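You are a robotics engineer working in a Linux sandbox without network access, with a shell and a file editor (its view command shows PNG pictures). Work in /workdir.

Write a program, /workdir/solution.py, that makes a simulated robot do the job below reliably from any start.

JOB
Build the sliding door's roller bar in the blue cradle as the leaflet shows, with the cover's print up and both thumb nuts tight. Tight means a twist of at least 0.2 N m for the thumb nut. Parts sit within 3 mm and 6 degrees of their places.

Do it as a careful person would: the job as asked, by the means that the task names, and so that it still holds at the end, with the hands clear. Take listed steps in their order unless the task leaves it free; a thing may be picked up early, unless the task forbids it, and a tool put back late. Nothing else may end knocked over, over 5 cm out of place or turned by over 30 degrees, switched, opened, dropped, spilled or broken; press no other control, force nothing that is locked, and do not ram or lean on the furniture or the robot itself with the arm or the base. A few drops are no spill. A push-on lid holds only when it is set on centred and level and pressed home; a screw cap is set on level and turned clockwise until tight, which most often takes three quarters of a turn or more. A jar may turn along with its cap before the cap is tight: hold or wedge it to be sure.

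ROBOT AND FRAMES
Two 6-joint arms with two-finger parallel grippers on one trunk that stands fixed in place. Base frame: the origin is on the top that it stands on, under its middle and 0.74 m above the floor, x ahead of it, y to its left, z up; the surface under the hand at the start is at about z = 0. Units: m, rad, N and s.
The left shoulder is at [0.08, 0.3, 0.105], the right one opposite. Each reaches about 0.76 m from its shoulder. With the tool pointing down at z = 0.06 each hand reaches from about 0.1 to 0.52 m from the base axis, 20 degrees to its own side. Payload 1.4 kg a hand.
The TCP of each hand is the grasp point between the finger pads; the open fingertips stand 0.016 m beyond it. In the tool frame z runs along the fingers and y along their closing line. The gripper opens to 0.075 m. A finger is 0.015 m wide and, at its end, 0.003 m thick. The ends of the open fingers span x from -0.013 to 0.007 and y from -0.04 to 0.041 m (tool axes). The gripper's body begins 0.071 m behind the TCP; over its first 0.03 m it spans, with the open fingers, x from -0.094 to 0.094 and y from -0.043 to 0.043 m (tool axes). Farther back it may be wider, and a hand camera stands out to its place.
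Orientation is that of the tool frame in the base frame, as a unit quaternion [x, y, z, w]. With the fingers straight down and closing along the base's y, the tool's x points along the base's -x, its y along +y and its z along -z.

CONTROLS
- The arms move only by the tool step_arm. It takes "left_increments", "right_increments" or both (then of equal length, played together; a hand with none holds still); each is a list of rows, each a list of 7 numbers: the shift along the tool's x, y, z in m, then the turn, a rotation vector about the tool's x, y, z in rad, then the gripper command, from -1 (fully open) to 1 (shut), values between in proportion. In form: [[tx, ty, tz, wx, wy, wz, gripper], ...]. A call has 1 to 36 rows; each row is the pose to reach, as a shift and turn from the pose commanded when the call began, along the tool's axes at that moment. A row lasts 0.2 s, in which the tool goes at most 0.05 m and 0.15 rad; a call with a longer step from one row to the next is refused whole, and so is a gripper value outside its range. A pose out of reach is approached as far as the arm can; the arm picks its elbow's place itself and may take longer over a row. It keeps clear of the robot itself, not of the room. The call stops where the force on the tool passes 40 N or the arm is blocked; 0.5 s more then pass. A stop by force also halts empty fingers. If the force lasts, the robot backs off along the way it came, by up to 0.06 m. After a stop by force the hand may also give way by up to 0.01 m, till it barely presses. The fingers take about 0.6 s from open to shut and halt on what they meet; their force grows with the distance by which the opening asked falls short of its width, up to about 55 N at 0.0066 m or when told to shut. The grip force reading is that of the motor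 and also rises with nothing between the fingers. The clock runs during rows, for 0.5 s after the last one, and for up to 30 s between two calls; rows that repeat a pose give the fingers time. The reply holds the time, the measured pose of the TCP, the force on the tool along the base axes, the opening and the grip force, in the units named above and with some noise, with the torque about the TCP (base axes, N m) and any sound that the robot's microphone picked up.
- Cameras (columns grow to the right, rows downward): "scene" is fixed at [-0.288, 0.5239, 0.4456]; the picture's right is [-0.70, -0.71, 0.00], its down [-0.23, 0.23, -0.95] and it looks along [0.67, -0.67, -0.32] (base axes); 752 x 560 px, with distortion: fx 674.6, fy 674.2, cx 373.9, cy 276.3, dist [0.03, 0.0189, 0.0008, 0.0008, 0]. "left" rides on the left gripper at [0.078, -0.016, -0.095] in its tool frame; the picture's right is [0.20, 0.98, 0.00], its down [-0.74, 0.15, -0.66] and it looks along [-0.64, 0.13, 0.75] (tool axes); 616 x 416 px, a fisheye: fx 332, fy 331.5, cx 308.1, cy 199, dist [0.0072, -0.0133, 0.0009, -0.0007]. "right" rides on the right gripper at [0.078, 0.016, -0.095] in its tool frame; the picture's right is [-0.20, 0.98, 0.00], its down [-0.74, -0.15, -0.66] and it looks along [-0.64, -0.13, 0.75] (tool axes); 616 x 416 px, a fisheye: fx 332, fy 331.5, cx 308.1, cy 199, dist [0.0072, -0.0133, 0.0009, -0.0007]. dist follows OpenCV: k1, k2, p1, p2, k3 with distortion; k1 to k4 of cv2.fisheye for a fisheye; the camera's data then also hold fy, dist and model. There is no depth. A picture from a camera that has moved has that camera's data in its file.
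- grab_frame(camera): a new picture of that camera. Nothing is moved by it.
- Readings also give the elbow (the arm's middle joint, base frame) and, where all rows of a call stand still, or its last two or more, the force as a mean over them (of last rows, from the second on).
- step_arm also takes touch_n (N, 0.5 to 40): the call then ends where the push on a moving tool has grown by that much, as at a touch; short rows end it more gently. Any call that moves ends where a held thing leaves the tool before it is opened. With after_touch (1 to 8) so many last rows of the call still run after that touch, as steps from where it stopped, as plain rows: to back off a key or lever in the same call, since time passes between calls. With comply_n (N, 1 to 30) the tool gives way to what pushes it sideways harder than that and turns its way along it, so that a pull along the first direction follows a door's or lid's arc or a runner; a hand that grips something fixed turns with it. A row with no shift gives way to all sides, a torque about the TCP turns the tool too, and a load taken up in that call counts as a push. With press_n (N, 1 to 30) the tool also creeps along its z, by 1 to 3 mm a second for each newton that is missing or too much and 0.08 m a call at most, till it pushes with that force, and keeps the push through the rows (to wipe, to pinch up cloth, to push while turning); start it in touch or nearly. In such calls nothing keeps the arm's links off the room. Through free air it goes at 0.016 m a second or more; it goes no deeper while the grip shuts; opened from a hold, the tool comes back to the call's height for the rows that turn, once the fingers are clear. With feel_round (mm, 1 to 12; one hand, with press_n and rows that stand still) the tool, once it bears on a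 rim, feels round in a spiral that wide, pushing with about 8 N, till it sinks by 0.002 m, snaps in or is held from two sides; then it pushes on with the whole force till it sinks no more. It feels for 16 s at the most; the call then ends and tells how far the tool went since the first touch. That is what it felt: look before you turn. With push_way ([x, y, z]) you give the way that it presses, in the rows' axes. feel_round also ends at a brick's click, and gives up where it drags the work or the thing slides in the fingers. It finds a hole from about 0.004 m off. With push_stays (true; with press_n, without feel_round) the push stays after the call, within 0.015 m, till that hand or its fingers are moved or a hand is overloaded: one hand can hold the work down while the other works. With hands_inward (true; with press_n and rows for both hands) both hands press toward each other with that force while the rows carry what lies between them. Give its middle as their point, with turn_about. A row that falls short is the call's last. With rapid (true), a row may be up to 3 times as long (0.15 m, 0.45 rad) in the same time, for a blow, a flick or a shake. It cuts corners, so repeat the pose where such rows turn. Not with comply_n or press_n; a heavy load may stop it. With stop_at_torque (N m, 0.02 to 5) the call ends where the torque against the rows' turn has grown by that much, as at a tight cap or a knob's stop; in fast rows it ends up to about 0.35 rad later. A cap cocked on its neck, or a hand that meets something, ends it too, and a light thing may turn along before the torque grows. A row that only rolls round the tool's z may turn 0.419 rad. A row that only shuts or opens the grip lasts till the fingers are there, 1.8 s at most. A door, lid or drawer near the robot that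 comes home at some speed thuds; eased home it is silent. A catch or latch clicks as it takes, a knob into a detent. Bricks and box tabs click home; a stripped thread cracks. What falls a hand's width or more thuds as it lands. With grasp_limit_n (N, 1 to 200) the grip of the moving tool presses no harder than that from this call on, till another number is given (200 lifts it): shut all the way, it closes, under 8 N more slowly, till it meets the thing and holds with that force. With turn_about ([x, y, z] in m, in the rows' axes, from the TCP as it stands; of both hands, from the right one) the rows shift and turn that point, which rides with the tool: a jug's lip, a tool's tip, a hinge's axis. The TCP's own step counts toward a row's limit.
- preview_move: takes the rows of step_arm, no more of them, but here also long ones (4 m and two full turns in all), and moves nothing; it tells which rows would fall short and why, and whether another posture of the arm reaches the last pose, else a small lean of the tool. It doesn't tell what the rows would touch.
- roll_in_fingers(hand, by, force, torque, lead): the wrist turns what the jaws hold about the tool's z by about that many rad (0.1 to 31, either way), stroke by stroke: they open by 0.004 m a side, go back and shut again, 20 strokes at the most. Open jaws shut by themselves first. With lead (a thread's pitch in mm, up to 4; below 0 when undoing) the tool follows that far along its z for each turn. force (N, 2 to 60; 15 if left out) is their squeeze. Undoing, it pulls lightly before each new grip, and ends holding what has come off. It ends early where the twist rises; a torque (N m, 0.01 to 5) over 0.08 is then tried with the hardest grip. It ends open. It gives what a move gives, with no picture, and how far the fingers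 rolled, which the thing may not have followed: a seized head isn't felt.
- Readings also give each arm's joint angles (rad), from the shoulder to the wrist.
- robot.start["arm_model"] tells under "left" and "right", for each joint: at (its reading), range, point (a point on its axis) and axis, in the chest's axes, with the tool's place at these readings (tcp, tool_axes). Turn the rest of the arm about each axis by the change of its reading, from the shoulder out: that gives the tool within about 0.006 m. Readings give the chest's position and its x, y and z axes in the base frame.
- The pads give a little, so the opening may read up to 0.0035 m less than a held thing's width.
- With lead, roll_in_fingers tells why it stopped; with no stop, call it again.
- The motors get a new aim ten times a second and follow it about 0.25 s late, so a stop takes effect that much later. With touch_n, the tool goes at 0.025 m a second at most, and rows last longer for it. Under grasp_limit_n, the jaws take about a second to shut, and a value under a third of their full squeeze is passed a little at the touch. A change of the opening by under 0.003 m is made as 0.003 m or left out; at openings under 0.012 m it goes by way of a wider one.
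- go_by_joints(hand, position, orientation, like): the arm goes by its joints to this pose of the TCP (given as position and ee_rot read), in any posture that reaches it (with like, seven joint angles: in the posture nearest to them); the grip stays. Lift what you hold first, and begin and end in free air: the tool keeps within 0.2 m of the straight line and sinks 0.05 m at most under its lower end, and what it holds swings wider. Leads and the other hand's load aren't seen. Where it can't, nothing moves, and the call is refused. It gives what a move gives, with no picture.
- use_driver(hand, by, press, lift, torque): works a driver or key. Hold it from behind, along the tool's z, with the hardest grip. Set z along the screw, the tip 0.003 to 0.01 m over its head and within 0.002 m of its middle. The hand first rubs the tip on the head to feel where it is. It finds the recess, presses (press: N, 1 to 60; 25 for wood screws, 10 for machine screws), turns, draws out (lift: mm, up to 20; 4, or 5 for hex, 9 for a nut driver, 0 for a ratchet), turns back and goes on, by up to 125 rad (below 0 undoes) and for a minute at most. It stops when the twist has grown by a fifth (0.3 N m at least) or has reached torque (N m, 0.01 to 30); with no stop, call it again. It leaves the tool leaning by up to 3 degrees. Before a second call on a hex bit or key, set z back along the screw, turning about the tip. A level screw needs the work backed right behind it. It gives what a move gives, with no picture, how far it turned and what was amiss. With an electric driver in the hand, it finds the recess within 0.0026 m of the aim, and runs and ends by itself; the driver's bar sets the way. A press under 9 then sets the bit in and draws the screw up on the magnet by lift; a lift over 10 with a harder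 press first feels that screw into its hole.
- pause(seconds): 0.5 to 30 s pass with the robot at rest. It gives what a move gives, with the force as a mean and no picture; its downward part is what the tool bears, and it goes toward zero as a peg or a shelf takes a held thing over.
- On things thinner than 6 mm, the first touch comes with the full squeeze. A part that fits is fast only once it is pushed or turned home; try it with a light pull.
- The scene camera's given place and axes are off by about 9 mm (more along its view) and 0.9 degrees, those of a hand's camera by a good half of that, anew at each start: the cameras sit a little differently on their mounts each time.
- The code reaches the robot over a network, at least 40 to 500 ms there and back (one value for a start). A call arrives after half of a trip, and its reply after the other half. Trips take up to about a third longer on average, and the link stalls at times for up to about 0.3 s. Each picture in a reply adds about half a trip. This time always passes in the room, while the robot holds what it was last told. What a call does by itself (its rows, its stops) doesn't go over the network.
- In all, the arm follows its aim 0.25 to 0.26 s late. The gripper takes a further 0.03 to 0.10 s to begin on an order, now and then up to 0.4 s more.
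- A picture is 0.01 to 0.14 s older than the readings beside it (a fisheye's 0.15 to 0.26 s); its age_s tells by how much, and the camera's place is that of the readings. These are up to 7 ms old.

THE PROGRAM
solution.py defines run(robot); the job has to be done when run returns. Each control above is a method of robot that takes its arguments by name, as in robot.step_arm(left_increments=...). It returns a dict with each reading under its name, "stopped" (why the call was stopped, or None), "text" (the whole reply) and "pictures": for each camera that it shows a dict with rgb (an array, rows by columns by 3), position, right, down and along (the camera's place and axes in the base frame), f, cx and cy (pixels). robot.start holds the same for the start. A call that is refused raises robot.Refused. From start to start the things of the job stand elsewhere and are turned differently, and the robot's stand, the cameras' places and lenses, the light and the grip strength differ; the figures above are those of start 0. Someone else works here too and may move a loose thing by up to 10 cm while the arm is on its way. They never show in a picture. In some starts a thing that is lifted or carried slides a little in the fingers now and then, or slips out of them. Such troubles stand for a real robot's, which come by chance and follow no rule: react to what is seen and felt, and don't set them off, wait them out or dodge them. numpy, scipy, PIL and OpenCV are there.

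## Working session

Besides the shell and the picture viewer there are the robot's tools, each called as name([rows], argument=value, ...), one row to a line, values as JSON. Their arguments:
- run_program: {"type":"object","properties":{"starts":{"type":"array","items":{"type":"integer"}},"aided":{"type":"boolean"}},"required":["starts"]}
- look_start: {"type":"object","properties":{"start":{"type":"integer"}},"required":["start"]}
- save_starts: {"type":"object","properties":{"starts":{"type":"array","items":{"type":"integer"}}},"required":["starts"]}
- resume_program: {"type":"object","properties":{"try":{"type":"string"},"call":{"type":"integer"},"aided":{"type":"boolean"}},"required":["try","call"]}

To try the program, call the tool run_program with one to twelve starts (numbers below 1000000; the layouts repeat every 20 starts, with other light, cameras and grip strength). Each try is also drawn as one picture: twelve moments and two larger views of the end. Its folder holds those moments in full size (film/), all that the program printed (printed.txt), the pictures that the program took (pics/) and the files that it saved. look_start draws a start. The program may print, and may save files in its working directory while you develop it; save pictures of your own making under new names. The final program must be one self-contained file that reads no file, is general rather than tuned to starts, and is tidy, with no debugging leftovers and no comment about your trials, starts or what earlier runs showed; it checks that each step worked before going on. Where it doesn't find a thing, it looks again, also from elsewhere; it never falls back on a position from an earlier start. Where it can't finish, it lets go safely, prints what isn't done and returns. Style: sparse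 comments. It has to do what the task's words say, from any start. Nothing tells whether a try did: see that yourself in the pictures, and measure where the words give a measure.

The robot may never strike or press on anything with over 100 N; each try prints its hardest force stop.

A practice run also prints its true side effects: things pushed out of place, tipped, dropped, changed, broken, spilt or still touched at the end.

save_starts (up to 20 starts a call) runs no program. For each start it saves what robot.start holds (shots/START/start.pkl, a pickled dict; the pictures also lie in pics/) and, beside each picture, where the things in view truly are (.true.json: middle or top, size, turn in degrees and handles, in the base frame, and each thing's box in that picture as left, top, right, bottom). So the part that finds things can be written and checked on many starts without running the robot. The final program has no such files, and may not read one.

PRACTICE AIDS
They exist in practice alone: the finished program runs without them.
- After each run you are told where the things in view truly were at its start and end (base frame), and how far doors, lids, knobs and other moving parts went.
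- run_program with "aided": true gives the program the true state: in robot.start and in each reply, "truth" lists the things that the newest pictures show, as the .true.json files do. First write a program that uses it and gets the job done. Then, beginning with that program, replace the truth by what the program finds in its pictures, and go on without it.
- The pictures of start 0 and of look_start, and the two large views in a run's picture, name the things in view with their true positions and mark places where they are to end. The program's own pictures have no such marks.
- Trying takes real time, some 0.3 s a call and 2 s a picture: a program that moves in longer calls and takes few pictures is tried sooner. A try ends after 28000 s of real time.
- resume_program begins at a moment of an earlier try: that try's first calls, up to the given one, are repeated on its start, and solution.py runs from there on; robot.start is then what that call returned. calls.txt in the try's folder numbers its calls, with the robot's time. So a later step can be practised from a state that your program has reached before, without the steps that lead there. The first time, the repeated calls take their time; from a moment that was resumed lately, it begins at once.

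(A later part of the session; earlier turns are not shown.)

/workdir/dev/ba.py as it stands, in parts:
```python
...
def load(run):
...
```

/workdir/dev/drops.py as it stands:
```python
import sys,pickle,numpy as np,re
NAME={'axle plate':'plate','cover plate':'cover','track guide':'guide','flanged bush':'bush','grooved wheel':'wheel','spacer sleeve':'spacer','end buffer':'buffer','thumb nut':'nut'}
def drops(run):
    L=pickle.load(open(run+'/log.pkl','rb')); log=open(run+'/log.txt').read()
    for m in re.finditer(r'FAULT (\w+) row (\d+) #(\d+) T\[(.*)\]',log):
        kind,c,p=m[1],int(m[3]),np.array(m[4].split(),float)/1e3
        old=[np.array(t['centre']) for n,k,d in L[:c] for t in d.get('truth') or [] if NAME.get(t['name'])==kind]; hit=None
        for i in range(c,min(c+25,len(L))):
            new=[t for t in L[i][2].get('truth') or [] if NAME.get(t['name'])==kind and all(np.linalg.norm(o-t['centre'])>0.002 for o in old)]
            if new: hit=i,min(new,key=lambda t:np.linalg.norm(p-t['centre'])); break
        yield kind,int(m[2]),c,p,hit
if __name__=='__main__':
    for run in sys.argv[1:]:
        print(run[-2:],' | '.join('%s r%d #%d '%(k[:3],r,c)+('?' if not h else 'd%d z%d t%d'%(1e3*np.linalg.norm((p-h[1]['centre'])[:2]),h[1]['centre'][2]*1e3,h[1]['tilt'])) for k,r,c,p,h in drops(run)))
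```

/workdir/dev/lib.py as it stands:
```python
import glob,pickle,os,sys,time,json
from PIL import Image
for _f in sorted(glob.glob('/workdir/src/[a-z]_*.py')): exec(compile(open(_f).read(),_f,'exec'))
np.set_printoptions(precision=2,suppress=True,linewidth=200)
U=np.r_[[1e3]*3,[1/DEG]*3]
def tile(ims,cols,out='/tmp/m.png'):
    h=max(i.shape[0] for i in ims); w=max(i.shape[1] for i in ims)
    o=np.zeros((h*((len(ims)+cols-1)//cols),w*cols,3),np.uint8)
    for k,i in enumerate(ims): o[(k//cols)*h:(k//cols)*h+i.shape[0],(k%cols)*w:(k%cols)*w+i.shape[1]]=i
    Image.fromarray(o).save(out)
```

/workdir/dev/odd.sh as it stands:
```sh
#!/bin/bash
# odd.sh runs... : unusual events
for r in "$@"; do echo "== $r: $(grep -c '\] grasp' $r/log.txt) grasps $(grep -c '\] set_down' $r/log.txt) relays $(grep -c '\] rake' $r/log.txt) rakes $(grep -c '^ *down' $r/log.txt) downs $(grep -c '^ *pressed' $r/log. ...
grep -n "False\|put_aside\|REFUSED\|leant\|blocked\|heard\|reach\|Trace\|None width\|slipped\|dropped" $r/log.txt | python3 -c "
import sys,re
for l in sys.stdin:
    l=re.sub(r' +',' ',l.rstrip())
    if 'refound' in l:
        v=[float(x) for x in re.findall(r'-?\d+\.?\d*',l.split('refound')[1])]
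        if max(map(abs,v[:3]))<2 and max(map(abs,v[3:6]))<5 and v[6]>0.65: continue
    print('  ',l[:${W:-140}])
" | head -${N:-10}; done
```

run_program(starts=[120,123,124,126,127,129,135,137,138,139], aided=true)

```text
start 120: the program ran to its end; ended at 945 s after 402 calls; force stops 0; side effects: rl rest l was pushed out of place; picture: runs/032_start120/film.png
truly, at the start (base frame, m): axle plate middle [0.462, 0.161, 0.025], turned 23.0 degrees; flanged bush middle [0.508, -0.205, 0.008], turned 106.0 degrees; grooved wheel middle [0.365, -0.543, 0.006], turned -167.0 degrees; grooved wheel middle [0.301, -0.465, 0.006], turned 160.0 degrees; flanged bush middle [0.491, -0.152, 0.008], turned -21.0 degrees; grooved wheel middle [0.244, -0.164, 0.006], turned -9.0 degrees; flanged bush middle [0.158, -0.021, 0.008], turned -129.0 degrees; grooved wheel middle [0.14, -0.348, 0.006], turned 32.0 degrees; spacer sleeve middle [0.285, 0.104, 0.008], turned 63.0 degrees; end buffer middle [0.217, 0.191, 0.008], turned 30.0 degrees; spacer sleeve middle [0.266, 0.022, 0.008], turned 147.0 degrees; end buffer middle [0.398, 0.21, 0.008], turned -3.0 degrees; track guide middle [0.243, -0.622, 0.008], turned 15.0 degrees; cover plate middle [0.476, -0.42, 0.016], turned -81.0 degrees; thumb nut middle [0.435, -0.199, 0.007], turned 170.0 degrees; thumb nut middle [0.279, -0.521, 0.007], turned 91.0 degrees
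truly, at the end (base frame, m): axle plate middle [0.33, -0.199, 0.042], turned -90.0 degrees; grooved wheel middle [0.32, -0.245, 0.036], turned -104.0 degrees; flanged bush middle [0.319, -0.094, 0.036], turned -179.0 degrees; grooved wheel middle [0.319, -0.155, 0.036], turned -139.0 degrees; flanged bush middle [0.32, -0.245, 0.036], turned -22.0 degrees; grooved wheel middle [0.319, -0.095, 0.036], turned -7.0 degrees; flanged bush middle [0.319, -0.155, 0.036], turned 175.0 degrees; grooved wheel middle [0.319, -0.304, 0.036], turned 48.0 degrees; spacer sleeve middle [0.342, -0.274, 0.036], turned -12.0 degrees; end buffer middle [0.331, -0.341, 0.036], turned -90.0 degrees; spacer sleeve middle [0.341, -0.125, 0.036], turned 118.0 degrees; end buffer middle [0.33, -0.057, 0.036], turned -89.0 degrees; track guide middle [0.32, -0.199, 0.036], turned -90.0 degrees; cover plate middle [0.329, -0.2, 0.046], turned 90.0 degrees; thumb nut middle [0.469, -0.204, 0.007], turned 154.0 degrees; thumb nut middle [0.279, -0.521, 0.007], turned 91.0 degrees
The roller bar is built and both nuts are tight.
calls 402 pics 115 sim 945 cpu 71

start 123: the program ran to its end; ended at 825 s after 282 calls; force stops 0; side effects: none; picture: runs/032_start123/film.png
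truly, at the start (base frame, m): axle plate middle [0.397, 0.214, 0.029], turned 74.0 degrees; flanged bush middle [0.355, 0.093, 0.008], turned -144.0 degrees; grooved wheel middle [0.318, -0.53, 0.006], turned -26.0 degrees; flanged bush middle [0.245, 0.169, 0.008], turned -80.0 degrees; flanged bush middle [0.5, 0.144, 0.008], turned -68.0 degrees; grooved wheel middle [0.415, -0.556, 0.006], turned -61.0 degrees; flanged bush middle [0.394, -0.186, 0.008], turned 110.0 degrees; grooved wheel middle [0.129, -0.439, 0.006], turned -45.0 degrees; spacer sleeve middle [0.098, 0.169, 0.008], turned -3.0 degrees; end buffer middle [0.249, -0.183, 0.008], turned -58.0 degrees; spacer sleeve middle [0.178, 0.222, 0.008], turned 156.0 degrees; end buffer middle [0.528, -0.139, 0.008], turned -172.0 degrees; track guide middle [0.094, -0.149, 0.008], turned -154.0 degrees; cover plate middle [0.494, -0.38, 0.016], turned -91.0 degrees; thumb nut middle [0.436, -0.139, 0.007], turned 41.0 degrees; thumb nut middle [0.286, -0.436, 0.007], turned 34.0 degrees
truly, at the end (base frame, m): axle plate middle [0.357, 0.199, 0.019], turned 57.0 degrees; flanged bush middle [0.357, 0.091, 0.008], turned -144.0 degrees; grooved wheel middle [0.318, -0.53, 0.006], turned -26.0 degrees; flanged bush middle [0.245, 0.169, 0.008], turned -80.0 degrees; grooved wheel middle [0.175, -0.145, 0.006], turned -134.0 degrees; flanged bush middle [0.5, 0.144, 0.008], turned -68.0 degrees; grooved wheel middle [0.415, -0.556, 0.006], turned -61.0 degrees; flanged bush middle [0.394, -0.186, 0.008], turned 110.0 degrees; grooved wheel middle [0.129, -0.439, 0.006], turned -45.0 degrees; spacer sleeve middle [0.098, 0.169, 0.008], turned -3.0 degrees; end buffer middle [0.249, -0.183, 0.008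], turned -58.0 degrees; spacer sleeve middle [0.178, 0.222, 0.008], turned 156.0 degrees; end buffer middle [0.528, -0.139, 0.008], turned -172.0 degrees; track guide middle [0.094, -0.149, 0.008], turned -154.0 degrees; cover plate middle [0.494, -0.38, 0.016], turned -91.0 degrees; thumb nut middle [0.436, -0.139, 0.007], turned 41.0 degrees
Not done: plate, bush, bush, bush, bush, wheel, wheel, wheel, wheel, spacer, spacer, guide, buffer, buffer, cover.
calls 282 pics 117 sim 825 cpu 132

start 124: the program ran to its end; ended at 1554 s after 605 calls; force stops 0; side effects: none; picture: runs/032_start124/film.png
truly, at the start (base frame, m): axle plate middle [0.413, -0.131, 0.029], turned 82.0 degrees; flanged bush middle [0.085, 0.15, 0.008], turned -162.0 degrees; grooved wheel middle [0.407, -0.482, 0.006], turned -34.0 degrees; flanged bush middle [0.07, -0.039, 0.008], turned 16.0 degrees; grooved wheel middle [0.345, -0.357, 0.006], turned -126.0 degrees; flanged bush middle [0.263, -0.221, 0.008], turned 50.0 degrees; grooved wheel middle [0.343, -0.25, 0.006], turned 31.0 degrees; flanged bush middle [0.141, -0.007, 0.008], turned 20.0 degrees; grooved wheel middle [0.594, -0.269, 0.006], turned -7.0 degrees; spacer sleeve middle [0.404, 0.205, 0.008], turned -50.0 degrees; end buffer middle [0.192, 0.043, 0.008], turned 3.0 degrees; spacer sleeve middle [0.149, 0.17, 0.008], turned 27.0 degrees; end buffer middle [0.154, -0.127, 0.008], turned -147.0 degrees; track guide middle [0.684, -0.41, 0.008], turned 73.0 degrees; cover plate middle [0.643, -0.205, 0.016], turned -45.0 degrees; thumb nut middle [0.685, -0.152, 0.007], turned -50.0 degrees
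truly, at the end (base frame, m): axle plate middle [0.41, -0.155, 0.042], turned -45.0 degrees; flanged bush middle [0.477, -0.237, 0.036], turned 94.0 degrees; grooved wheel middle [0.434, -0.194, 0.036], turned 12.0 degrees; flanged bush middle [0.434, -0.194, 0.036], turned -83.0 degrees; grooved wheel middle [0.37, -0.131, 0.036], turned -110.0 degrees; flanged bush middle [0.328, -0.088, 0.036], turned 98.0 degrees; grooved wheel middle [0.329, -0.088, 0.036], turned 47.0 degrees; flanged bush middle [0.371, -0.131, 0.036], turned 7.0 degrees; grooved wheel middle [0.477, -0.237, 0.036], turned 10.0 degrees; spacer sleeve middle [0.471, -0.199, 0.036], turned -138.0 degrees; end buffer middle [0.51, -0.255, 0.036], turned -45.0 degrees; spacer sleeve middle [0.365, -0.094, 0.036], turned -46.0 degrees; end buffer middle [0.309, -0.056, 0.036], turned 135.0 degrees; track guide middle [0.403, -0.161, 0.036], turned -45.0 degrees; cover plate middle [0.409, -0.155, 0.046], turned 135.0 degrees; thumb nut middle [0.685, -0.152, 0.007], turned -50.0 degrees
The roller bar is built and both nuts are tight.
calls 605 pics 175 sim 1554 cpu 166

start 126: the program ran to its end; ended at 2397 s after 1012 calls; force stops 1, the hardest at 40 N; side effects: none; picture: runs/032_start126/film.png
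truly, at the start (base frame, m): axle plate middle [0.212, 0.131, 0.031], turned 178.0 degrees; flanged bush middle [0.523, -0.148, 0.008], turned 28.0 degrees; grooved wheel middle [0.202, -0.541, 0.006], turned 135.0 degrees; flanged bush middle [0.613, 0.004, 0.008], turned -64.0 degrees; grooved wheel middle [0.139, -0.401, 0.006], turned 80.0 degrees; flanged bush middle [0.249, -0.022, 0.008], turned 75.0 degrees; grooved wheel middle [0.352, -0.523, 0.006], turned 6.0 degrees; flanged bush middle [0.506, 0.147, 0.008], turned 31.0 degrees; grooved wheel middle [0.18, -0.331, 0.006], turned -157.0 degrees; spacer sleeve middle [0.483, 0.095, 0.008], turned -100.0 degrees; end buffer middle [0.446, -0.229, 0.008], turned -104.0 degrees; spacer sleeve middle [0.254, -0.116, 0.008], turned -38.0 degrees; end buffer middle [0.17, 0.123, 0.008], turned -44.0 degrees; track guide middle [0.236, -0.167, 0.008], turned 172.0 degrees; cover plate middle [0.48, -0.42, 0.016], turned -98.0 degrees; thumb nut middle [0.393, -0.367, 0.007], turned -149.0 degrees
truly, at the end (base frame, m): axle plate middle [0.33, -0.25, 0.042], turned -90.0 degrees; flanged bush middle [0.319, -0.206, 0.036], turned 41.0 degrees; grooved wheel middle [0.319, -0.205, 0.036], turned -135.0 degrees; flanged bush middle [0.32, -0.295, 0.036], turned -155.0 degrees; grooved wheel middle [0.32, -0.355, 0.036], turned 109.0 degrees; flanged bush middle [0.319, -0.146, 0.036], turned 59.0 degrees; grooved wheel middle [0.319, -0.146, 0.036], turned 66.0 degrees; flanged bush middle [0.32, -0.355, 0.036], turned -89.0 degrees; grooved wheel middle [0.32, -0.295, 0.036], turned -157.0 degrees; spacer sleeve middle [0.342, -0.325, 0.036], turned 156.0 degrees; end buffer middle [0.329, -0.108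, 0.036], turned -89.0 degrees; spacer sleeve middle [0.341, -0.175, 0.036], turned -69.0 degrees; end buffer middle [0.249, -0.374, 0.011], turned -9.0 degrees; track guide middle [0.321, -0.25, 0.036], turned -90.0 degrees; cover plate middle [0.48, -0.42, 0.016], turned -98.0 degrees; thumb nut middle [0.393, -0.367, 0.007], turned -149.0 degrees
Not done: buffer, cover.
calls 1012 pics 306 sim 2397 cpu 160

start 127: the program ran to its end; ended at 1142 s after 462 calls; force stops 0; side effects: none; picture: runs/032_start127/film.png
truly, at the start (base frame, m): axle plate middle [0.28, -0.239, 0.026], turned 133.0 degrees; flanged bush middle [0.205, -0.067, 0.008], turned -8.0 degrees; grooved wheel middle [0.524, -0.497, 0.006], turned 128.0 degrees; flanged bush middle [0.322, -0.144, 0.008], turned 64.0 degrees; grooved wheel middle [0.671, -0.407, 0.006], turned 123.0 degrees; flanged bush middle [0.215, -0.206, 0.008], turned 111.0 degrees; grooved wheel middle [0.493, -0.141, 0.006], turned -168.0 degrees; flanged bush middle [0.17, 0.113, 0.008], turned 2.0 degrees; grooved wheel middle [0.343, -0.449, 0.006], turned -142.0 degrees; spacer sleeve middle [0.376, 0.188, 0.008], turned -153.0 degrees; end buffer middle [0.277, -0.174, 0.008], turned -65.0 degrees; spacer sleeve middle [0.192, -0.007, 0.008], turned 96.0 degrees; end buffer middle [-0.004, -0.175, 0.008], turned -125.0 degrees; track guide middle [0.502, -0.404, 0.008], turned 78.0 degrees; cover plate middle [0.645, -0.167, 0.016], turned -41.0 degrees; thumb nut middle [0.585, -0.293, 0.007], turned 153.0 degrees
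truly, at the end (base frame, m): axle plate middle [0.409, -0.156, 0.042], turned -45.0 degrees; flanged bush middle [0.328, -0.088, 0.036], turned -44.0 degrees; grooved wheel middle [0.433, -0.194, 0.036], turned 170.0 degrees; grooved wheel middle [0.476, -0.236, 0.036], turned 136.0 degrees; flanged bush middle [0.371, -0.13, 0.036], turned 109.0 degrees; grooved wheel middle [0.371, -0.13, 0.036], turned -155.0 degrees; grooved wheel middle [0.327, -0.088, 0.036], turned -100.0 degrees; spacer sleeve middle [0.471, -0.2, 0.036], turned 119.0 degrees; end buffer middle [0.309, -0.055, 0.036], turned -45.0 degrees; end buffer middle [0.509, -0.256, 0.036], turned -45.0 degrees; track guide middle [0.402, -0.162, 0.036], turned -45.0 degrees; cover plate middle [0.409, -0.156, 0.046], turned -45.0 degrees; thumb nut middle [0.585, -0.293, 0.007], turned 153.0 degrees; thumb nut middle [0.563, -0.353, 0.007], turned 138.0 degrees; plate rest middle [0.361, 0.078, 0.007], turned -45.0 degrees
The roller bar is built and both nuts are tight.
calls 462 pics 129 sim 1142 cpu 82

start 129: the program ran to its end; ended at 1963 s after 681 calls; force stops 0; side effects: none; picture: runs/032_start129/film.png
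truly, at the start (base frame, m): axle plate middle [0.385, 0.456, 0.018], turned -132.0 degrees; flanged bush middle [0.63, 0.561, 0.008], turned 98.0 degrees; flanged bush middle [0.361, 0.343, 0.008], turned 167.0 degrees; grooved wheel middle [0.094, 0.084, 0.006], turned -17.0 degrees; flanged bush middle [0.211, 0.308, 0.008], turned 70.0 degrees; grooved wheel middle [0.305, -0.12, 0.006], turned 49.0 degrees; flanged bush middle [0.635, 0.501, 0.008], turned 174.0 degrees; grooved wheel middle [0.159, 0.059, 0.006], turned -130.0 degrees; spacer sleeve middle [0.519, 0.381, 0.008], turned -99.0 degrees; end buffer middle [0.674, 0.402, 0.008], turned 81.0 degrees; spacer sleeve middle [0.576, 0.165, 0.008], turned -82.0 degrees; end buffer middle [0.428, 0.612, 0.008], turned 100.0 degrees; track guide middle [0.449, 0.188, 0.008], turned -167.0 degrees; cover plate middle [0.29, -0.007, 0.016], turned -135.0 degrees; thumb nut middle [0.147, 0.228, 0.007], turned 167.0 degrees; thumb nut middle [0.201, 0.252, 0.007], turned 60.0 degrees
truly, at the end (base frame, m): axle plate middle [0.339, 0.226, 0.042], turned -135.0 degrees; flanged bush middle [0.3, 0.201, 0.036], turned 52.0 degrees; grooved wheel middle [0.258, 0.159, 0.036], turned -176.0 degrees; flanged bush middle [0.407, 0.307, 0.036], turned -162.0 degrees; grooved wheel middle [0.363, 0.265, 0.036], turned 56.0 degrees; flanged bush middle [0.363, 0.265, 0.036], turned 42.0 degrees; grooved wheel middle [0.299, 0.201, 0.036], turned 63.0 degrees; flanged bush middle [0.258, 0.159, 0.036], turned 71.0 degrees; grooved wheel middle [0.407, 0.307, 0.036], turned -55.0 degrees; spacer sleeve middle [0.4, 0.271, 0.036], turned -123.0 degrees; end buffer middle [0.238, 0.127, 0.036], turned 45.0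 degrees; spacer sleeve middle [0.294, 0.165, 0.036], turned -134.0 degrees; end buffer middle [0.44, 0.327, 0.036], turned 45.0 degrees; track guide middle [0.333, 0.233, 0.036], turned -135.0 degrees; cover plate middle [0.382, 0.191, 0.035], turned -81.0 degrees; thumb nut middle [0.147, 0.228, 0.007], turned 167.0 degrees
Not done: cover.
calls 681 pics 222 sim 1963 cpu 246

start 135: the program ran to its end; ended at 1057 s after 425 calls; force stops 0; side effects: rl wheel2 on the floor; rl rest l was pushed out of place; picture: runs/032_start135/film.png
truly, at the start (base frame, m): axle plate middle [0.423, 0.52, 0.027], turned -174.0 degrees; flanged bush middle [0.13, 0.376, 0.008], turned 126.0 degrees; grooved wheel middle [0.249, -0.059, 0.006], turned -50.0 degrees; flanged bush middle [-0.014, 0.474, 0.008], turned 72.0 degrees; grooved wheel middle [0.249, -0.228, 0.006], turned -85.0 degrees; flanged bush middle [0.121, 0.532, 0.008], turned -38.0 degrees; grooved wheel middle [0.471, 0.007, 0.006], turned 44.0 degrees; flanged bush middle [0.207, 0.495, 0.008], turned -38.0 degrees; grooved wheel middle [0.16, -0.094, 0.006], turned 92.0 degrees; spacer sleeve middle [0.358, 0.676, 0.008], turned -37.0 degrees; end buffer middle [0.298, 0.666, 0.008], turned -177.0 degrees; spacer sleeve middle [0.142, 0.602, 0.008], turned -6.0 degrees; end buffer middle [0.118, 0.21, 0.008], turned 137.0 degrees; track guide middle [0.389, -0.186, 0.008], turned 33.0 degrees; cover plate middle [0.373, 0.045, 0.016], turned -96.0 degrees; thumb nut middle [0.236, -0.177, 0.007], turned 101.0 degrees
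truly, at the end (base frame, m): axle plate middle [0.28, 0.2, 0.042], turned -90.0 degrees; flanged bush middle [0.27, 0.095, 0.036], turned 3.0 degrees; grooved wheel middle [0.27, 0.305, 0.036], turned 25.0 degrees; grooved wheel middle [0.27, 0.155, 0.036], turned -10.0 degrees; grooved wheel middle [0.269, 0.245, 0.036], turned 166.0 degrees; spacer sleeve middle [0.358, 0.676, 0.008], turned -37.0 degrees; end buffer middle [0.298, 0.666, 0.008], turned -177.0 degrees; spacer sleeve middle [0.142, 0.602, 0.008], turned -6.0 degrees; end buffer middle [0.118, 0.21, 0.008], turned 137.0 degrees; track guide middle [0.389, -0.186, 0.008], turned 33.0 degrees; cover plate middle [0.373, 0.045, 0.016], turned -96.0 degrees; thumb nut middle [0.236, -0.177, 0.007], turned 101.0 degrees; plate rest middle [0.48, -0.215, 0.007], turned -89.0 degrees; box of wood screws middle [0.59, -0.31, 0.026], turned -81.0 degrees; plate rest middle [0.373, 0.045, 0.007], turned -96.0 degrees
Not done: wheel, spacer, spacer, guide, buffer, buffer, cover.
calls 425 pics 156 sim 1057 cpu 77

start 137: the program ran to its end; ended at 1381 s after 493 calls; force stops 0; side effects: rl rest l was pushed out of place; picture: runs/032_start137/film.png
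truly, at the start (base frame, m): axle plate middle [0.668, 0.528, 0.018], turned -22.0 degrees; flanged bush middle [0.631, 0.329, 0.008], turned -130.0 degrees; grooved wheel middle [0.3, 0.177, 0.006], turned -121.0 degrees; flanged bush middle [0.501, 0.168, 0.008], turned -135.0 degrees; grooved wheel middle [0.035, 0.114, 0.006], turned -8.0 degrees; flanged bush middle [0.362, 0.323, 0.008], turned 56.0 degrees; grooved wheel middle [0.233, 0.127, 0.006], turned 140.0 degrees; flanged bush middle [0.481, 0.408, 0.008], turned -54.0 degrees; grooved wheel middle [0.265, 0.271, 0.006], turned 117.0 degrees; spacer sleeve middle [0.558, 0.382, 0.008], turned 150.0 degrees; end buffer middle [0.523, 0.482, 0.008], turned -135.0 degrees; spacer sleeve middle [0.43, 0.412, 0.008], turned 126.0 degrees; end buffer middle [0.354, 0.452, 0.008], turned -161.0 degrees; track guide middle [0.415, 0.301, 0.008], turned 108.0 degrees; cover plate middle [0.335, -0.036, 0.016], turned -153.0 degrees; thumb nut middle [0.474, 0.1, 0.007], turned 148.0 degrees
truly, at the end (base frame, m): axle plate middle [0.41, 0.156, 0.042], turned -135.0 degrees; flanged bush middle [0.329, 0.089, 0.036], turned -132.0 degrees; grooved wheel middle [0.478, 0.237, 0.036], turned -112.0 degrees; grooved wheel middle [0.33, 0.089, 0.036], turned 25.0 degrees; grooved wheel middle [0.435, 0.195, 0.036], turned 176.0 degrees; grooved wheel middle [0.371, 0.131, 0.036], turned 59.0 degrees; spacer sleeve middle [0.366, 0.094, 0.036], turned 118.0 degrees; end buffer middle [0.309, 0.056, 0.036], turned -134.0 degrees; end buffer middle [0.51, 0.257, 0.036], turned -135.0 degrees; track guide middle [0.404, 0.162, 0.036], turned -135.0 degrees; cover plate middle [0.41, 0.156, 0.046], turned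 45.0 degrees; thumb nut middle [0.527, 0.138, 0.007], turned -129.0 degrees; thumb nut middle [0.414, -0.19, 0.007], turned 180.0 degrees; box of wood screws middle [0.269, -0.424, 0.026], turned -126.0 degrees; contact glue tube middle [-0.071, -0.764, 0.075], turned -144.0 degrees; plate rest middle [0.362, -0.074, 0.007], turned -158.0 degrees
The roller bar is built and both nuts are tight.
calls 493 pics 142 sim 1381 cpu 112

start 138: the program ran to its end; ended at 2335 s after 672 calls; force stops 0; side effects: none; picture: runs/032_start138/film.png
truly, at the start (base frame, m): axle plate middle [0.198, 0.084, 0.018], turned 91.0 degrees; flanged bush middle [0.389, 0.121, 0.008], turned 108.0 degrees; grooved wheel middle [0.227, -0.543, 0.006], turned -171.0 degrees; flanged bush middle [0.295, 0.089, 0.008], turned -161.0 degrees; grooved wheel middle [0.161, -0.344, 0.006], turned 159.0 degrees; flanged bush middle [0.272, -0.093, 0.008], turned 49.0 degrees; grooved wheel middle [0.25, -0.183, 0.006], turned -93.0 degrees; flanged bush middle [0.279, 0.233, 0.008], turned 24.0 degrees; spacer sleeve middle [0.434, 0.257, 0.008], turned -165.0 degrees; end buffer middle [0.129, 0.174, 0.008], turned 148.0 degrees; spacer sleeve middle [0.337, 0.129, 0.008], turned 140.0 degrees; end buffer middle [0.282, 0.139, 0.008], turned -82.0 degrees; track guide middle [0.477, -0.126, 0.008], turned 174.0 degrees; cover plate middle [0.484, -0.38, 0.016], turned -93.0 degrees; thumb nut middle [0.4, -0.237, 0.007], turned 82.0 degrees; thumb nut middle [0.302, -0.56, 0.007], turned 15.0 degrees
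truly, at the end (base frame, m): axle plate middle [0.33, -0.15, 0.042], turned -90.0 degrees; flanged bush middle [0.32, -0.195, 0.036], turned 87.0 degrees; grooved wheel middle [0.321, -0.195, 0.036], turned -91.0 degrees; flanged bush middle [0.321, -0.105, 0.036], turned 167.0 degrees; grooved wheel middle [0.32, -0.255, 0.036], turned 152.0 degrees; flanged bush middle [0.321, -0.045, 0.036], turned 95.0 degrees; grooved wheel middle [0.322, -0.045, 0.036], turned -74.0 degrees; flanged bush middle [0.32, -0.255, 0.036], turned -106.0 degrees; grooved wheel middle [0.321, -0.105, 0.036], turned 68.0 degrees; spacer sleeve middle [0.342, -0.225, 0.036], turned 106.0 degrees; end buffer middle [0.33, -0.292, 0.036], turned 90.0 degrees; spacer sleeve middle [0.343, -0.075, 0.036], turned 172.0 degrees; end buffer middle [0.331, -0.008, 0.036], turned -93.0 degrees; track guide middle [0.322, -0.15, 0.036], turned -90.0 degrees; cover plate middle [0.33, -0.149, 0.046], turned -90.0 degrees; thumb nut middle [0.4, -0.237, 0.007], turned 82.0 degrees
The roller bar is built and both nuts are tight.
calls 672 pics 176 sim 2335 cpu 131

start 139: the program ran to its end; ended at 1700 s after 609 calls; force stops 0; side effects: none; picture: runs/032_start139/film.png
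truly, at the start (base frame, m): axle plate middle [0.301, 0.104, 0.028], turned -57.0 degrees; flanged bush middle [0.307, -0.172, 0.008], turned -6.0 degrees; grooved wheel middle [0.45, -0.068, 0.006], turned 147.0 degrees; flanged bush middle [0.105, 0.075, 0.008], turned -139.0 degrees; grooved wheel middle [0.57, -0.49, 0.006], turned -25.0 degrees; flanged bush middle [0.195, -0.191, 0.008], turned -31.0 degrees; grooved wheel middle [0.31, -0.353, 0.006], turned 108.0 degrees; flanged bush middle [0.241, -0.318, 0.008], turned 143.0 degrees; grooved wheel middle [0.726, -0.406, 0.006], turned 131.0 degrees; spacer sleeve middle [0.146, -0.09, 0.008], turned -93.0 degrees; end buffer middle [0.185, -0.063, 0.008], turned -18.0 degrees; spacer sleeve middle [0.054, -0.083, 0.008], turned -121.0 degrees; end buffer middle [0.131, 0.133, 0.008], turned 8.0 degrees; track guide middle [0.356, -0.23, 0.008], turned -130.0 degrees; cover plate middle [0.643, -0.205, 0.016], turned -45.0 degrees; thumb nut middle [0.5, -0.153, 0.007], turned 72.0 degrees
truly, at the end (base frame, m): axle plate middle [0.409, -0.156, 0.042], turned -45.0 degrees; flanged bush middle [0.328, -0.089, 0.036], turned 23.0 degrees; grooved wheel middle [0.37, -0.13, 0.036], turned 146.0 degrees; flanged bush middle [0.434, -0.194, 0.036], turned 148.0 degrees; grooved wheel middle [0.435, -0.194, 0.036], turned 6.0 degrees; flanged bush middle [0.37, -0.13, 0.036], turned 15.0 degrees; grooved wheel middle [0.328, -0.089, 0.036], turned 139.0 degrees; flanged bush middle [0.476, -0.237, 0.036], turned 115.0 degrees; grooved wheel middle [0.476, -0.237, 0.036], turned 131.0 degrees; spacer sleeve middle [0.364, -0.094, 0.036], turned -107.0 degrees; end buffer middle [0.309, -0.056, 0.036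], turned -46.0 degrees; spacer sleeve middle [0.471, -0.201, 0.036], turned -152.0 degrees; end buffer middle [0.509, -0.256, 0.036], turned -48.0 degrees; track guide middle [0.402, -0.162, 0.036], turned -45.0 degrees; cover plate middle [0.456, -0.146, 0.025], turned -50.0 degrees; thumb nut middle [0.505, -0.154, 0.007], turned 68.0 degrees
Not done: cover.
calls 609 pics 204 sim 1700 cpu 199
```

```bash
cd /workdir; python3 dev/drops.py runs/032*; N=14 W=150 dev/odd.sh runs/032_start{126,135}
```

```text
20 pla r9 #53 d106 z18 t0 | cov r12 #334 d176 z8 t15 | cov r6 #350 d82 z2 t0 | cov r10 #363 d135 z2 t180
23 pla r10 #58 d120 z19 t105
24 pla r5 #45 d15 z30 t7 | cov r7 #394 d110 z16 t0 | cov r10 #416 d104 z11 t22 | cov r13 #439 ?
26 pla r3 #60 d10 z31 t5
27 pla r3 #57 d13 z25 t20 | cov r4 #397 d24 z16 t0 | cov r10 #410 d131 z16 t0 | cov r7 #423 d57 z16 t0
29 pla r13 #45 d119 z46 t0 | cov r13 #361 d160 z10 t177 | cov r16 #378 d51 z35 t167 | cov r5 #595 d27 z35 t167
35 pla r10 #52 d112 z18 t0
37 pla r8 #61 d145 z18 t0 | cov r8 #391 d165 z16 t0 | cov r7 #405 d189 z34 t1 | cov r12 #420 d90 z7 t168
38 pla r3 #45 d44 z18 t0 | cov r18 #381 d80 z2 t0 | cov r10 #615 d71 z7 t10 | cov r17 #648 d135 z2 t0
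39 pla r11 #46 d199 z26 t5 | cov r12 #359 d108 z16 t0 | cov r11 #379 d49 z25 t57
== runs/032_start126: 26 grasps 14 relays 0 rakes 54 downs 2 pressed
   28: arrive R T[ 328 -256 70] afar=True -> False miss [-110.8 375.2 29.7 -14. -4.7 93.9]
   34: dropped
   35: -> False
   176: slipped [ 5.1 0.5 -1.4 0.8 -12.5 0.4]
   411: released [-1.4 0.4 2.9 3.1 42.9 3.3] False
   412: -> False
   426: slipped [-3.7 0.2 2.5 0.1 21.5 -0.9]
   440: slipped [-1.4 -0.5 2.1 -0.1 -0.6 0.3]
   471: -> False
   472: [1141 #484] put_aside R
   504: slipped [-4.5 0.1 -1. 0.7 12.6 0.7]
   537: -> False
   538: [1259 #545] put_aside R
   565: slipped [-5.1 0.2 -0.1 0.7 14. 0.5]
== runs/032_start135: 9 grasps 1 relays 0 rakes 8 downs 0 pressed
   20: #52 step_arm {} F [4.6, 2.2, -0.5] T -0.1 w 0.0 | heard: thud, thud
   22: arrive L T[180 250 42] afar=True -> False miss [191.5 180.9 65.4 -8.3 -22.3 64.2]
   27: dropped
```

```bash
cd /workdir && sed -n 385,472p runs/032_start126/log.txt | sed 's/jump \[[^]]*\]//; s/  */ /g' | cut -c1-150; grep -n "passe\|40" runs/032_start126/log.txt | grep step_arm | cut -c1-220 | head
```

```text
 look R -> {buffer:0.79 wheel:1.00 bush:1.00} #401 
 released [ 0.2 -0.3 0.2 -0. 0.1 1.1] True
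 -> True 
 -> buffer[ 330 -109 28] 
[974 #401] fit buffer@[142 0]
 plan buffer@[142 0] -> (2.5 buffer[171 123 0] R 5 T[171 123 20] None) pitch 0 lean 0 width 38
 arrive R T[171 123 55] afar=True -> True miss [ 2.2 0.5 2.9 0. -0.2 0.1]
 look R -> {buffer:1.00} #403 
 plan buffer@[142 0] -> (2.3 buffer[171 122 0] R 5 T[171 122 20] None) pitch 0 lean 0 width 38
 [980 #403] grasp (2.3 buffer[171 122 0] R 5 T[171 122 20] None)
 arrive R T[171 122 20] 0.018 -> True miss [ 0.3 -0.1 -0.8 0. 0.1 0.2]
 -> buffer(held) width 37.4
 [990 #407] insert R buffer@[142 0]
 arrive R T[ 327 -394 74] afar=True -> True miss [ 0. 0.6 -3. 0.5 -0.7 -0.3]
 look R -> {buffer:1.00 wheel:0.95 bush:1.00} #410 slid [-0.3 -0. -0.4 0.2 -0.1 -0.1] new ['nut[ 390 -370 0]'] gone ['bush[ 394 -370 0]']
 arrive R T[ 327 -394 61] -> True miss [ 1.2 1.3 -1.9 0.4 0.1 -0.2]
 look R -> {buffer:0.97 wheel:0.95 bush:1.00} #412 slid [ 0. 0. 0. -0. 0.2 -0. ]
 arrive R T[ 327 -394 61] -> True miss [ 0.4 0.9 0.2 -0.4 -0.1 -0.2]
 look R -> {buffer:0.91 wheel:0.96 bush:1.00} #414 slid [ 0. 0. 0. -0. 0.1 -0. ]
 arrive R T[ 327 -394 61] -> True miss [-0.1 0.9 0.6 -0. 0.3 -0. ]
 look R -> {buffer:0.91 wheel:0.96 bush:1.00} #416 slid [ 0. 0. -0. -0. -0. -0.]
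 hover [-1.4 0. 14.6 0.1 0.3 0.2]
 down [ 0.1 -0.1 0.1 -0.4 0.1 0.1]
 look R -> {buffer:0.76 wheel:0.95 cradle:0.75} #419 slid [ 0. 0. -0.1 0. -0.2 0. ]
 look R -> {buffer:0.60 wheel:0.98 bush:0.89} #423 
 refind buffer[ 327 -394 28] arr -> 0.812 
 released [-1.4 0.4 2.9 3.1 42.9 3.3] False
 -> False 
 plan buffer@[142 0] -> (3.07 buffer[ 327 -392 31] R 6 T[ 326 -406 47] None) pitch -33 lean 4 width 38
 arrive R T[ 326 -406 82] afar=True -> True miss [-0.1 -1. 2.1 0.1 -0.2 -0.1]
 look R -> {buffer:0.54 wheel:0.85 bush:1.00} #425 
 refind buffer[ 328 -390 33] arr [0.0, 0.0, 0.0, 0.0, 0.0, 0.2] -> 0.646 
 plan buffer@[142 0] -> (3.31 buffer[ 328 -390 33] R 6 T[ 327 -403 49] None) pitch -33 lean 2 width 38
 [1031 #425] grasp (3.31 buffer[ 328 -390 33] R 6 T[ 327 -403 49] None)
 arrive R T[ 327 -403 49] 0.018 -> True miss [-1.5 -1.5 -0.5 -0.3 0.1 0.4]
 arrive R T[ 327 -403 49] 0.018 -> True miss [ 1. 0.4 1.1 -0.2 0.2 0.1]
 -> buffer(held) width 37.4
 [1043 #430] insert R buffer@[142 0]
 arrive R T[ 327 -391 76] afar=True -> True miss [ 0. 0.2 -2.1 0. 0. -0. ]
 look R -> {buffer:0.58 wheel:0.89 bush:0.88} #432 slid [ 0.7 -0.1 0.2 0.3 0.6 -0.4]
 refind buffer(held) -> 0.906 
 slipped [-3.7 0.2 2.5 0.1 21.5 -0.9]
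 arrive R T[ 327 -386 76] afar=True -> True miss [-0.6 -0.8 1.2 0.1 0.5 -0.1]
 look R -> {buffer:0.84 wheel:1.00 plate:0.66} #434 slid [-0.1 -0. 0.1 -0. -0.1 0.1]
 arrive R T[ 327 -386 63] -> True miss [ 1.7 -3.5 3.2 -0. -1.4 0.2]
 look R -> {buffer:0.84 wheel:0.98 cradle:0.81} #436 slid [-0.1 -0. 0.3 -0.1 -1.1 -0.1]
 arrive R T[ 327 -386 64] -> True miss [-2. -3.6 3.2 0.2 -1.2 -0.1]
 look R -> {buffer:0.75 wheel:0.98 cradle:0.70} #439 slid [-0.1 -0. 0.1 -0.1 -0.3 -0.1]
 arrive R T[ 327 -386 64] -> True miss [-0.6 -3.1 3.6 -0.2 -1.3 0. ]
 look R -> {buffer:0.78 wheel:0.94 cradle:0.65} #441 slid [ 0.2 -0. -0.3 -0. 0.4 -0. ]
 hover [ 3.2 -0.8 17.8 0.1 -0.9 0.1]
 #442 step_arm {'touch_n': 12} F [-0.3, -0.5, 0.1] T 0.03 w 0.0374 | stopped in row 13 (right hand): the force on the tool changed by as much as was a
 down [12.6 2.4 14.8 0.9 -3.5 -0.5]
 look R -> {buffer:0.69 wheel:0.98 cradle:0.75} #445 slid [-0.1 -0. 0.1 -0.1 -0.3 -0.1]
 refind buffer(held) -> 0.812 
 slipped [-1.4 -0.5 2.1 -0.1 -0.6 0.3]
 arrive R T[ 327 -384 65] -> True miss [-0.3 -3.9 2.6 0.4 -0.9 0.3]
 look R -> {buffer:0.79 wheel:0.98 plate:0.82} #448 slid [ 0.1 -0. -0.1 0. -0.3 -0.1]
 arrive R T[ 327 -384 65] -> True miss [-1. -4.1 2.6 -0.1 -1.5 0. ]
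 look R -> {buffer:0.73 wheel:0.98 cradle:0.65} #450 slid [ 0. -0. -0.1 -0. 0.2 -0. ]
 arrive R T[ 327 -384 64] -> True miss [-2.8 1.5 5.6 0.2 -0.6 -0.5]
 look R -> {buffer:0.90 wheel:1.00 plate:0.78} #453 slid [-0.3 -0. 0.1 0. -0.5 0.1]
 hover [-0.7 -2.8 19.9 -0.4 -1.1 0.2]
 #454 step_arm {'touch_n': 12} F [0.4, -0.5, 2.5] T 0.02 w 0.0374 | stopped in row 10 (right hand): the force on the tool changed by as much as was as
 down [12.3 2.8 15.4 0.1 -3.4 0. ]
 look R -> {buffer:0.81 wheel:1.00 cradle:0.80} #457 slid [-0.1 -0. 0. 0.1 -0. 0.2]
 arrive R T[ 327 -384 64] -> True miss [ 2.7 -6.5 0.9 0.1 -2.2 0.1]
 look R -> {buffer:0.81 wheel:0.98 cradle:0.71} #460 slid [-0.2 -0. 0.1 -0. -0. 0. ]
 arrive R T[ 327 -384 64] -> True miss [-1.7 -0.6 5.3 0.2 0.1 -0.2]
 look R -> {buffer:0.90 wheel:1.00 plate:0.74} #463 slid [-0.1 -0. -0.1 0.1 -0.2 0.1]
 arrive R T[ 327 -384 64] -> True miss [-1.4 0.3 5.2 -0. -0.3 -0.5]
 look R -> {buffer:0.87 wheel:1.00 plate:0.78} #466 slid [-0.2 -0. -0.2 0.1 -0.1 0.1]
 hover [-0.1 -1.5 19.5 -0.2 -0.4 0.3]
 #467 step_arm {'touch_n': 12} F [-0.6, 0.4, 3.3] T 0.0 w 0.0374 | stopped in row 12 (right hand): the force on the tool changed by as much as was ask
 down [12.8 2.7 15.5 0.6 -4.4 -0.2]
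 look R -> {buffer:0.74 wheel:1.00 cradle:0.80} #470 slid [-0. -0. 0. 0.1 0. 0.1]
 arrive R T[ 327 -384 64] -> True miss [ 0. -6.1 1.8 0.1 -1.6 0.1]
 look R -> {buffer:0.84 wheel:1.00 cradle:0.60} #473 slid [ 0.1 -0. -0.1 -0. -0.1 0. ]
 arrive R T[ 327 -384 64] -> True miss [-1.4 -5.2 2.1 0.4 -1.7 0.4]
 look R -> {buffer:0.90 wheel:1.00 cradle:0.80} #476 slid [-0.1 -0. -0.1 -0. 0.3 0. ]
 arrive R T[ 327 -384 64] -> True miss [-1.5 -6.5 2.1 0.4 -1.5 0.2]
 look R -> {buffer:0.90 wheel:1.00 cradle:0.45} #479 slid [ 0.1 0. -0.3 -0.1 0. -0. ]
 hover [ 6.3 -1.5 16.4 -0.2 -1.4 -0.2]
 #480 step_arm {'touch_n': 12} F [0.1, -0.6, 2.6] T 0.0 w 0.0374 | stopped in row 9 (right hand): the force on the tool changed by as much as was aske
 down [13.4 0. 15.5 -0. -4. -0.2]
 look R -> {buffer:0.77 wheel:1.00 cradle:0.80} #483 slid [-0.2 -0. 0.2 -0. -0.1 0. ]
 -> False 
 [1141 #484] put_aside R
596:    #602 step_arm {} F [0.4, 0.6, 3.2] T -0.01 w 0.0374 | stops so far: 1, the hardest at 40 N / stopped in row 7 (right hand): the force on the tool passed its limit at 40 N (the readings are from after the stop); t
604:      #608 step_arm {'touch_n': 8} F [-0.2, 1.0, 3.0] T 0.01 w 0.0374 | stops so far: 1, the hardest at 40 N / stopped in row 8 (right hand): the force on the tool changed by as much as was asked; the commanded pose 
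672:    #664 step_arm {'touch_n': 12} F [-2.6, 1.3, 1.8] T -0.03 w 0.0374 | stops so far: 1, the hardest at 40 N / stopped in row 11 (right hand): the force on the tool changed by as much as was asked; the commanded pose
678:    #671 step_arm {'touch_n': 12} F [-1.3, 1.0, 2.6] T -0.03 w 0.0374 | stops so far: 1, the hardest at 40 N / stopped in row 9 (right hand): the force on the tool changed by as much as was asked; the commanded pose 
684:    #678 step_arm {'touch_n': 12} F [-0.3, 1.5, 3.2] T -0.02 w 0.0374 | stops so far: 1, the hardest at 40 N / stopped in row 11 (right hand): the force on the tool changed by as much as was asked; the commanded pose
690:    #685 step_arm {'touch_n': 12} F [-2.7, -0.2, 0.5] T 0.04 w 0.0374 | stops so far: 1, the hardest at 40 N / stopped in row 10 (right hand): the force on the tool changed by as much as was asked; the commanded pose
698:      #693 step_arm {'touch_n': 8} F [-0.2, 0.2, 3.4] T 0.02 w 0.0374 | stops so far: 1, the hardest at 40 N / stopped in row 13 (right hand): the force on the tool changed by as much as was asked; the commanded pose
729:    #719 step_arm {'touch_n': 12} F [-3.9, 0.4, -0.7] T 0.01 w 0.0374 | stops so far: 1, the hardest at 40 N / stopped in row 9 (right hand): the force on the tool changed by as much as was asked; the commanded pose 
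753:    #749 step_arm {'touch_n': 12} F [-0.8, 0.5, 3.5] T -0.01 w 0.0374 | stops so far: 1, the hardest at 40 N / stopped in row 16 (right hand): the force on the tool changed by as much as was asked; the commanded pose
761:      #756 step_arm {'touch_n': 8} F [1.2, 0.5, 5.1] T -0.02 w 0.0374 | stops so far: 1, the hardest at 40 N / stopped in row 7 (right hand): the force on the tool changed by as much as was asked; the commanded pose 
```

```bash
cd /workdir && cat dev/tr.py | head -20; python3 - <<'E'
import pickle
L=pickle.load(open('runs/032_start126/log.pkl','rb'))
for c in (416,419,423,425,432,434,441):
    print(c,[(t['centre'],t['tilt'],t['yaw']) for t in L[c][2]['truth'] if 'buffer' in t['name'] and t['centre'][1]<-0.2])
E
OMP_NUM_THREADS=1 python3 dev/snap.py runs/032_start126 2 419 423 425 432
```

```text
"""tr.py run word from to : truth of things with that word, at pictures"""
import sys,pickle,numpy as np
L=pickle.load(open('/workdir/runs/'+sys.argv[1]+'/log.pkl','rb')); last=None
for i in range(int(sys.argv[3]),min(int(sys.argv[4])+1,len(L))):
    n,k,d=L[i]
    r=[(*(np.array(t['centre'])*1e3).round().astype(int).tolist(),int(t['yaw']),t['tilt']) for t in d.get('truth') or [] if sys.argv[2] in t['name']]
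    if n=='grab_frame' and r and r!=last: print(i,*r); last=r
416 [([0.331, -0.39, 0.05], 0, 90.0)]
419 [([0.331, -0.391, 0.036], 0, 90.0)]
423 [([0.331, -0.391, 0.036], 0, 90.0)]
425 [([0.331, -0.391, 0.036], 0, 90.0)]
432 [([0.33, -0.391, 0.056], 43, 91.0)]
434 [([0.33, -0.394, 0.062], 64, 90.0)]
441 [([0.33, -0.397, 0.052], 64, 90.0)]
419 nut:1.00 cradle:0.75 cover:1.00 wheel:0.95 plate:0.89 buffer:0.76 nut:0.90
423 nut:1.00 cradle:1.00 cover:1.00 wheel:0.98 plate:1.00 buffer:0.60 bush:0.89 nut:1.00
425 wheel:0.93 nut:0.97 cradle:1.00 cover:1.00 wheel:0.85 plate:0.93 buffer:0.54 bush:1.00 spacer:1.00 nut:0.71
432 nut:1.00 cradle:0.92 cover:0.96 wheel:0.89 plate:0.53 buffer:0.58 bush:0.88 nut:1.00
```

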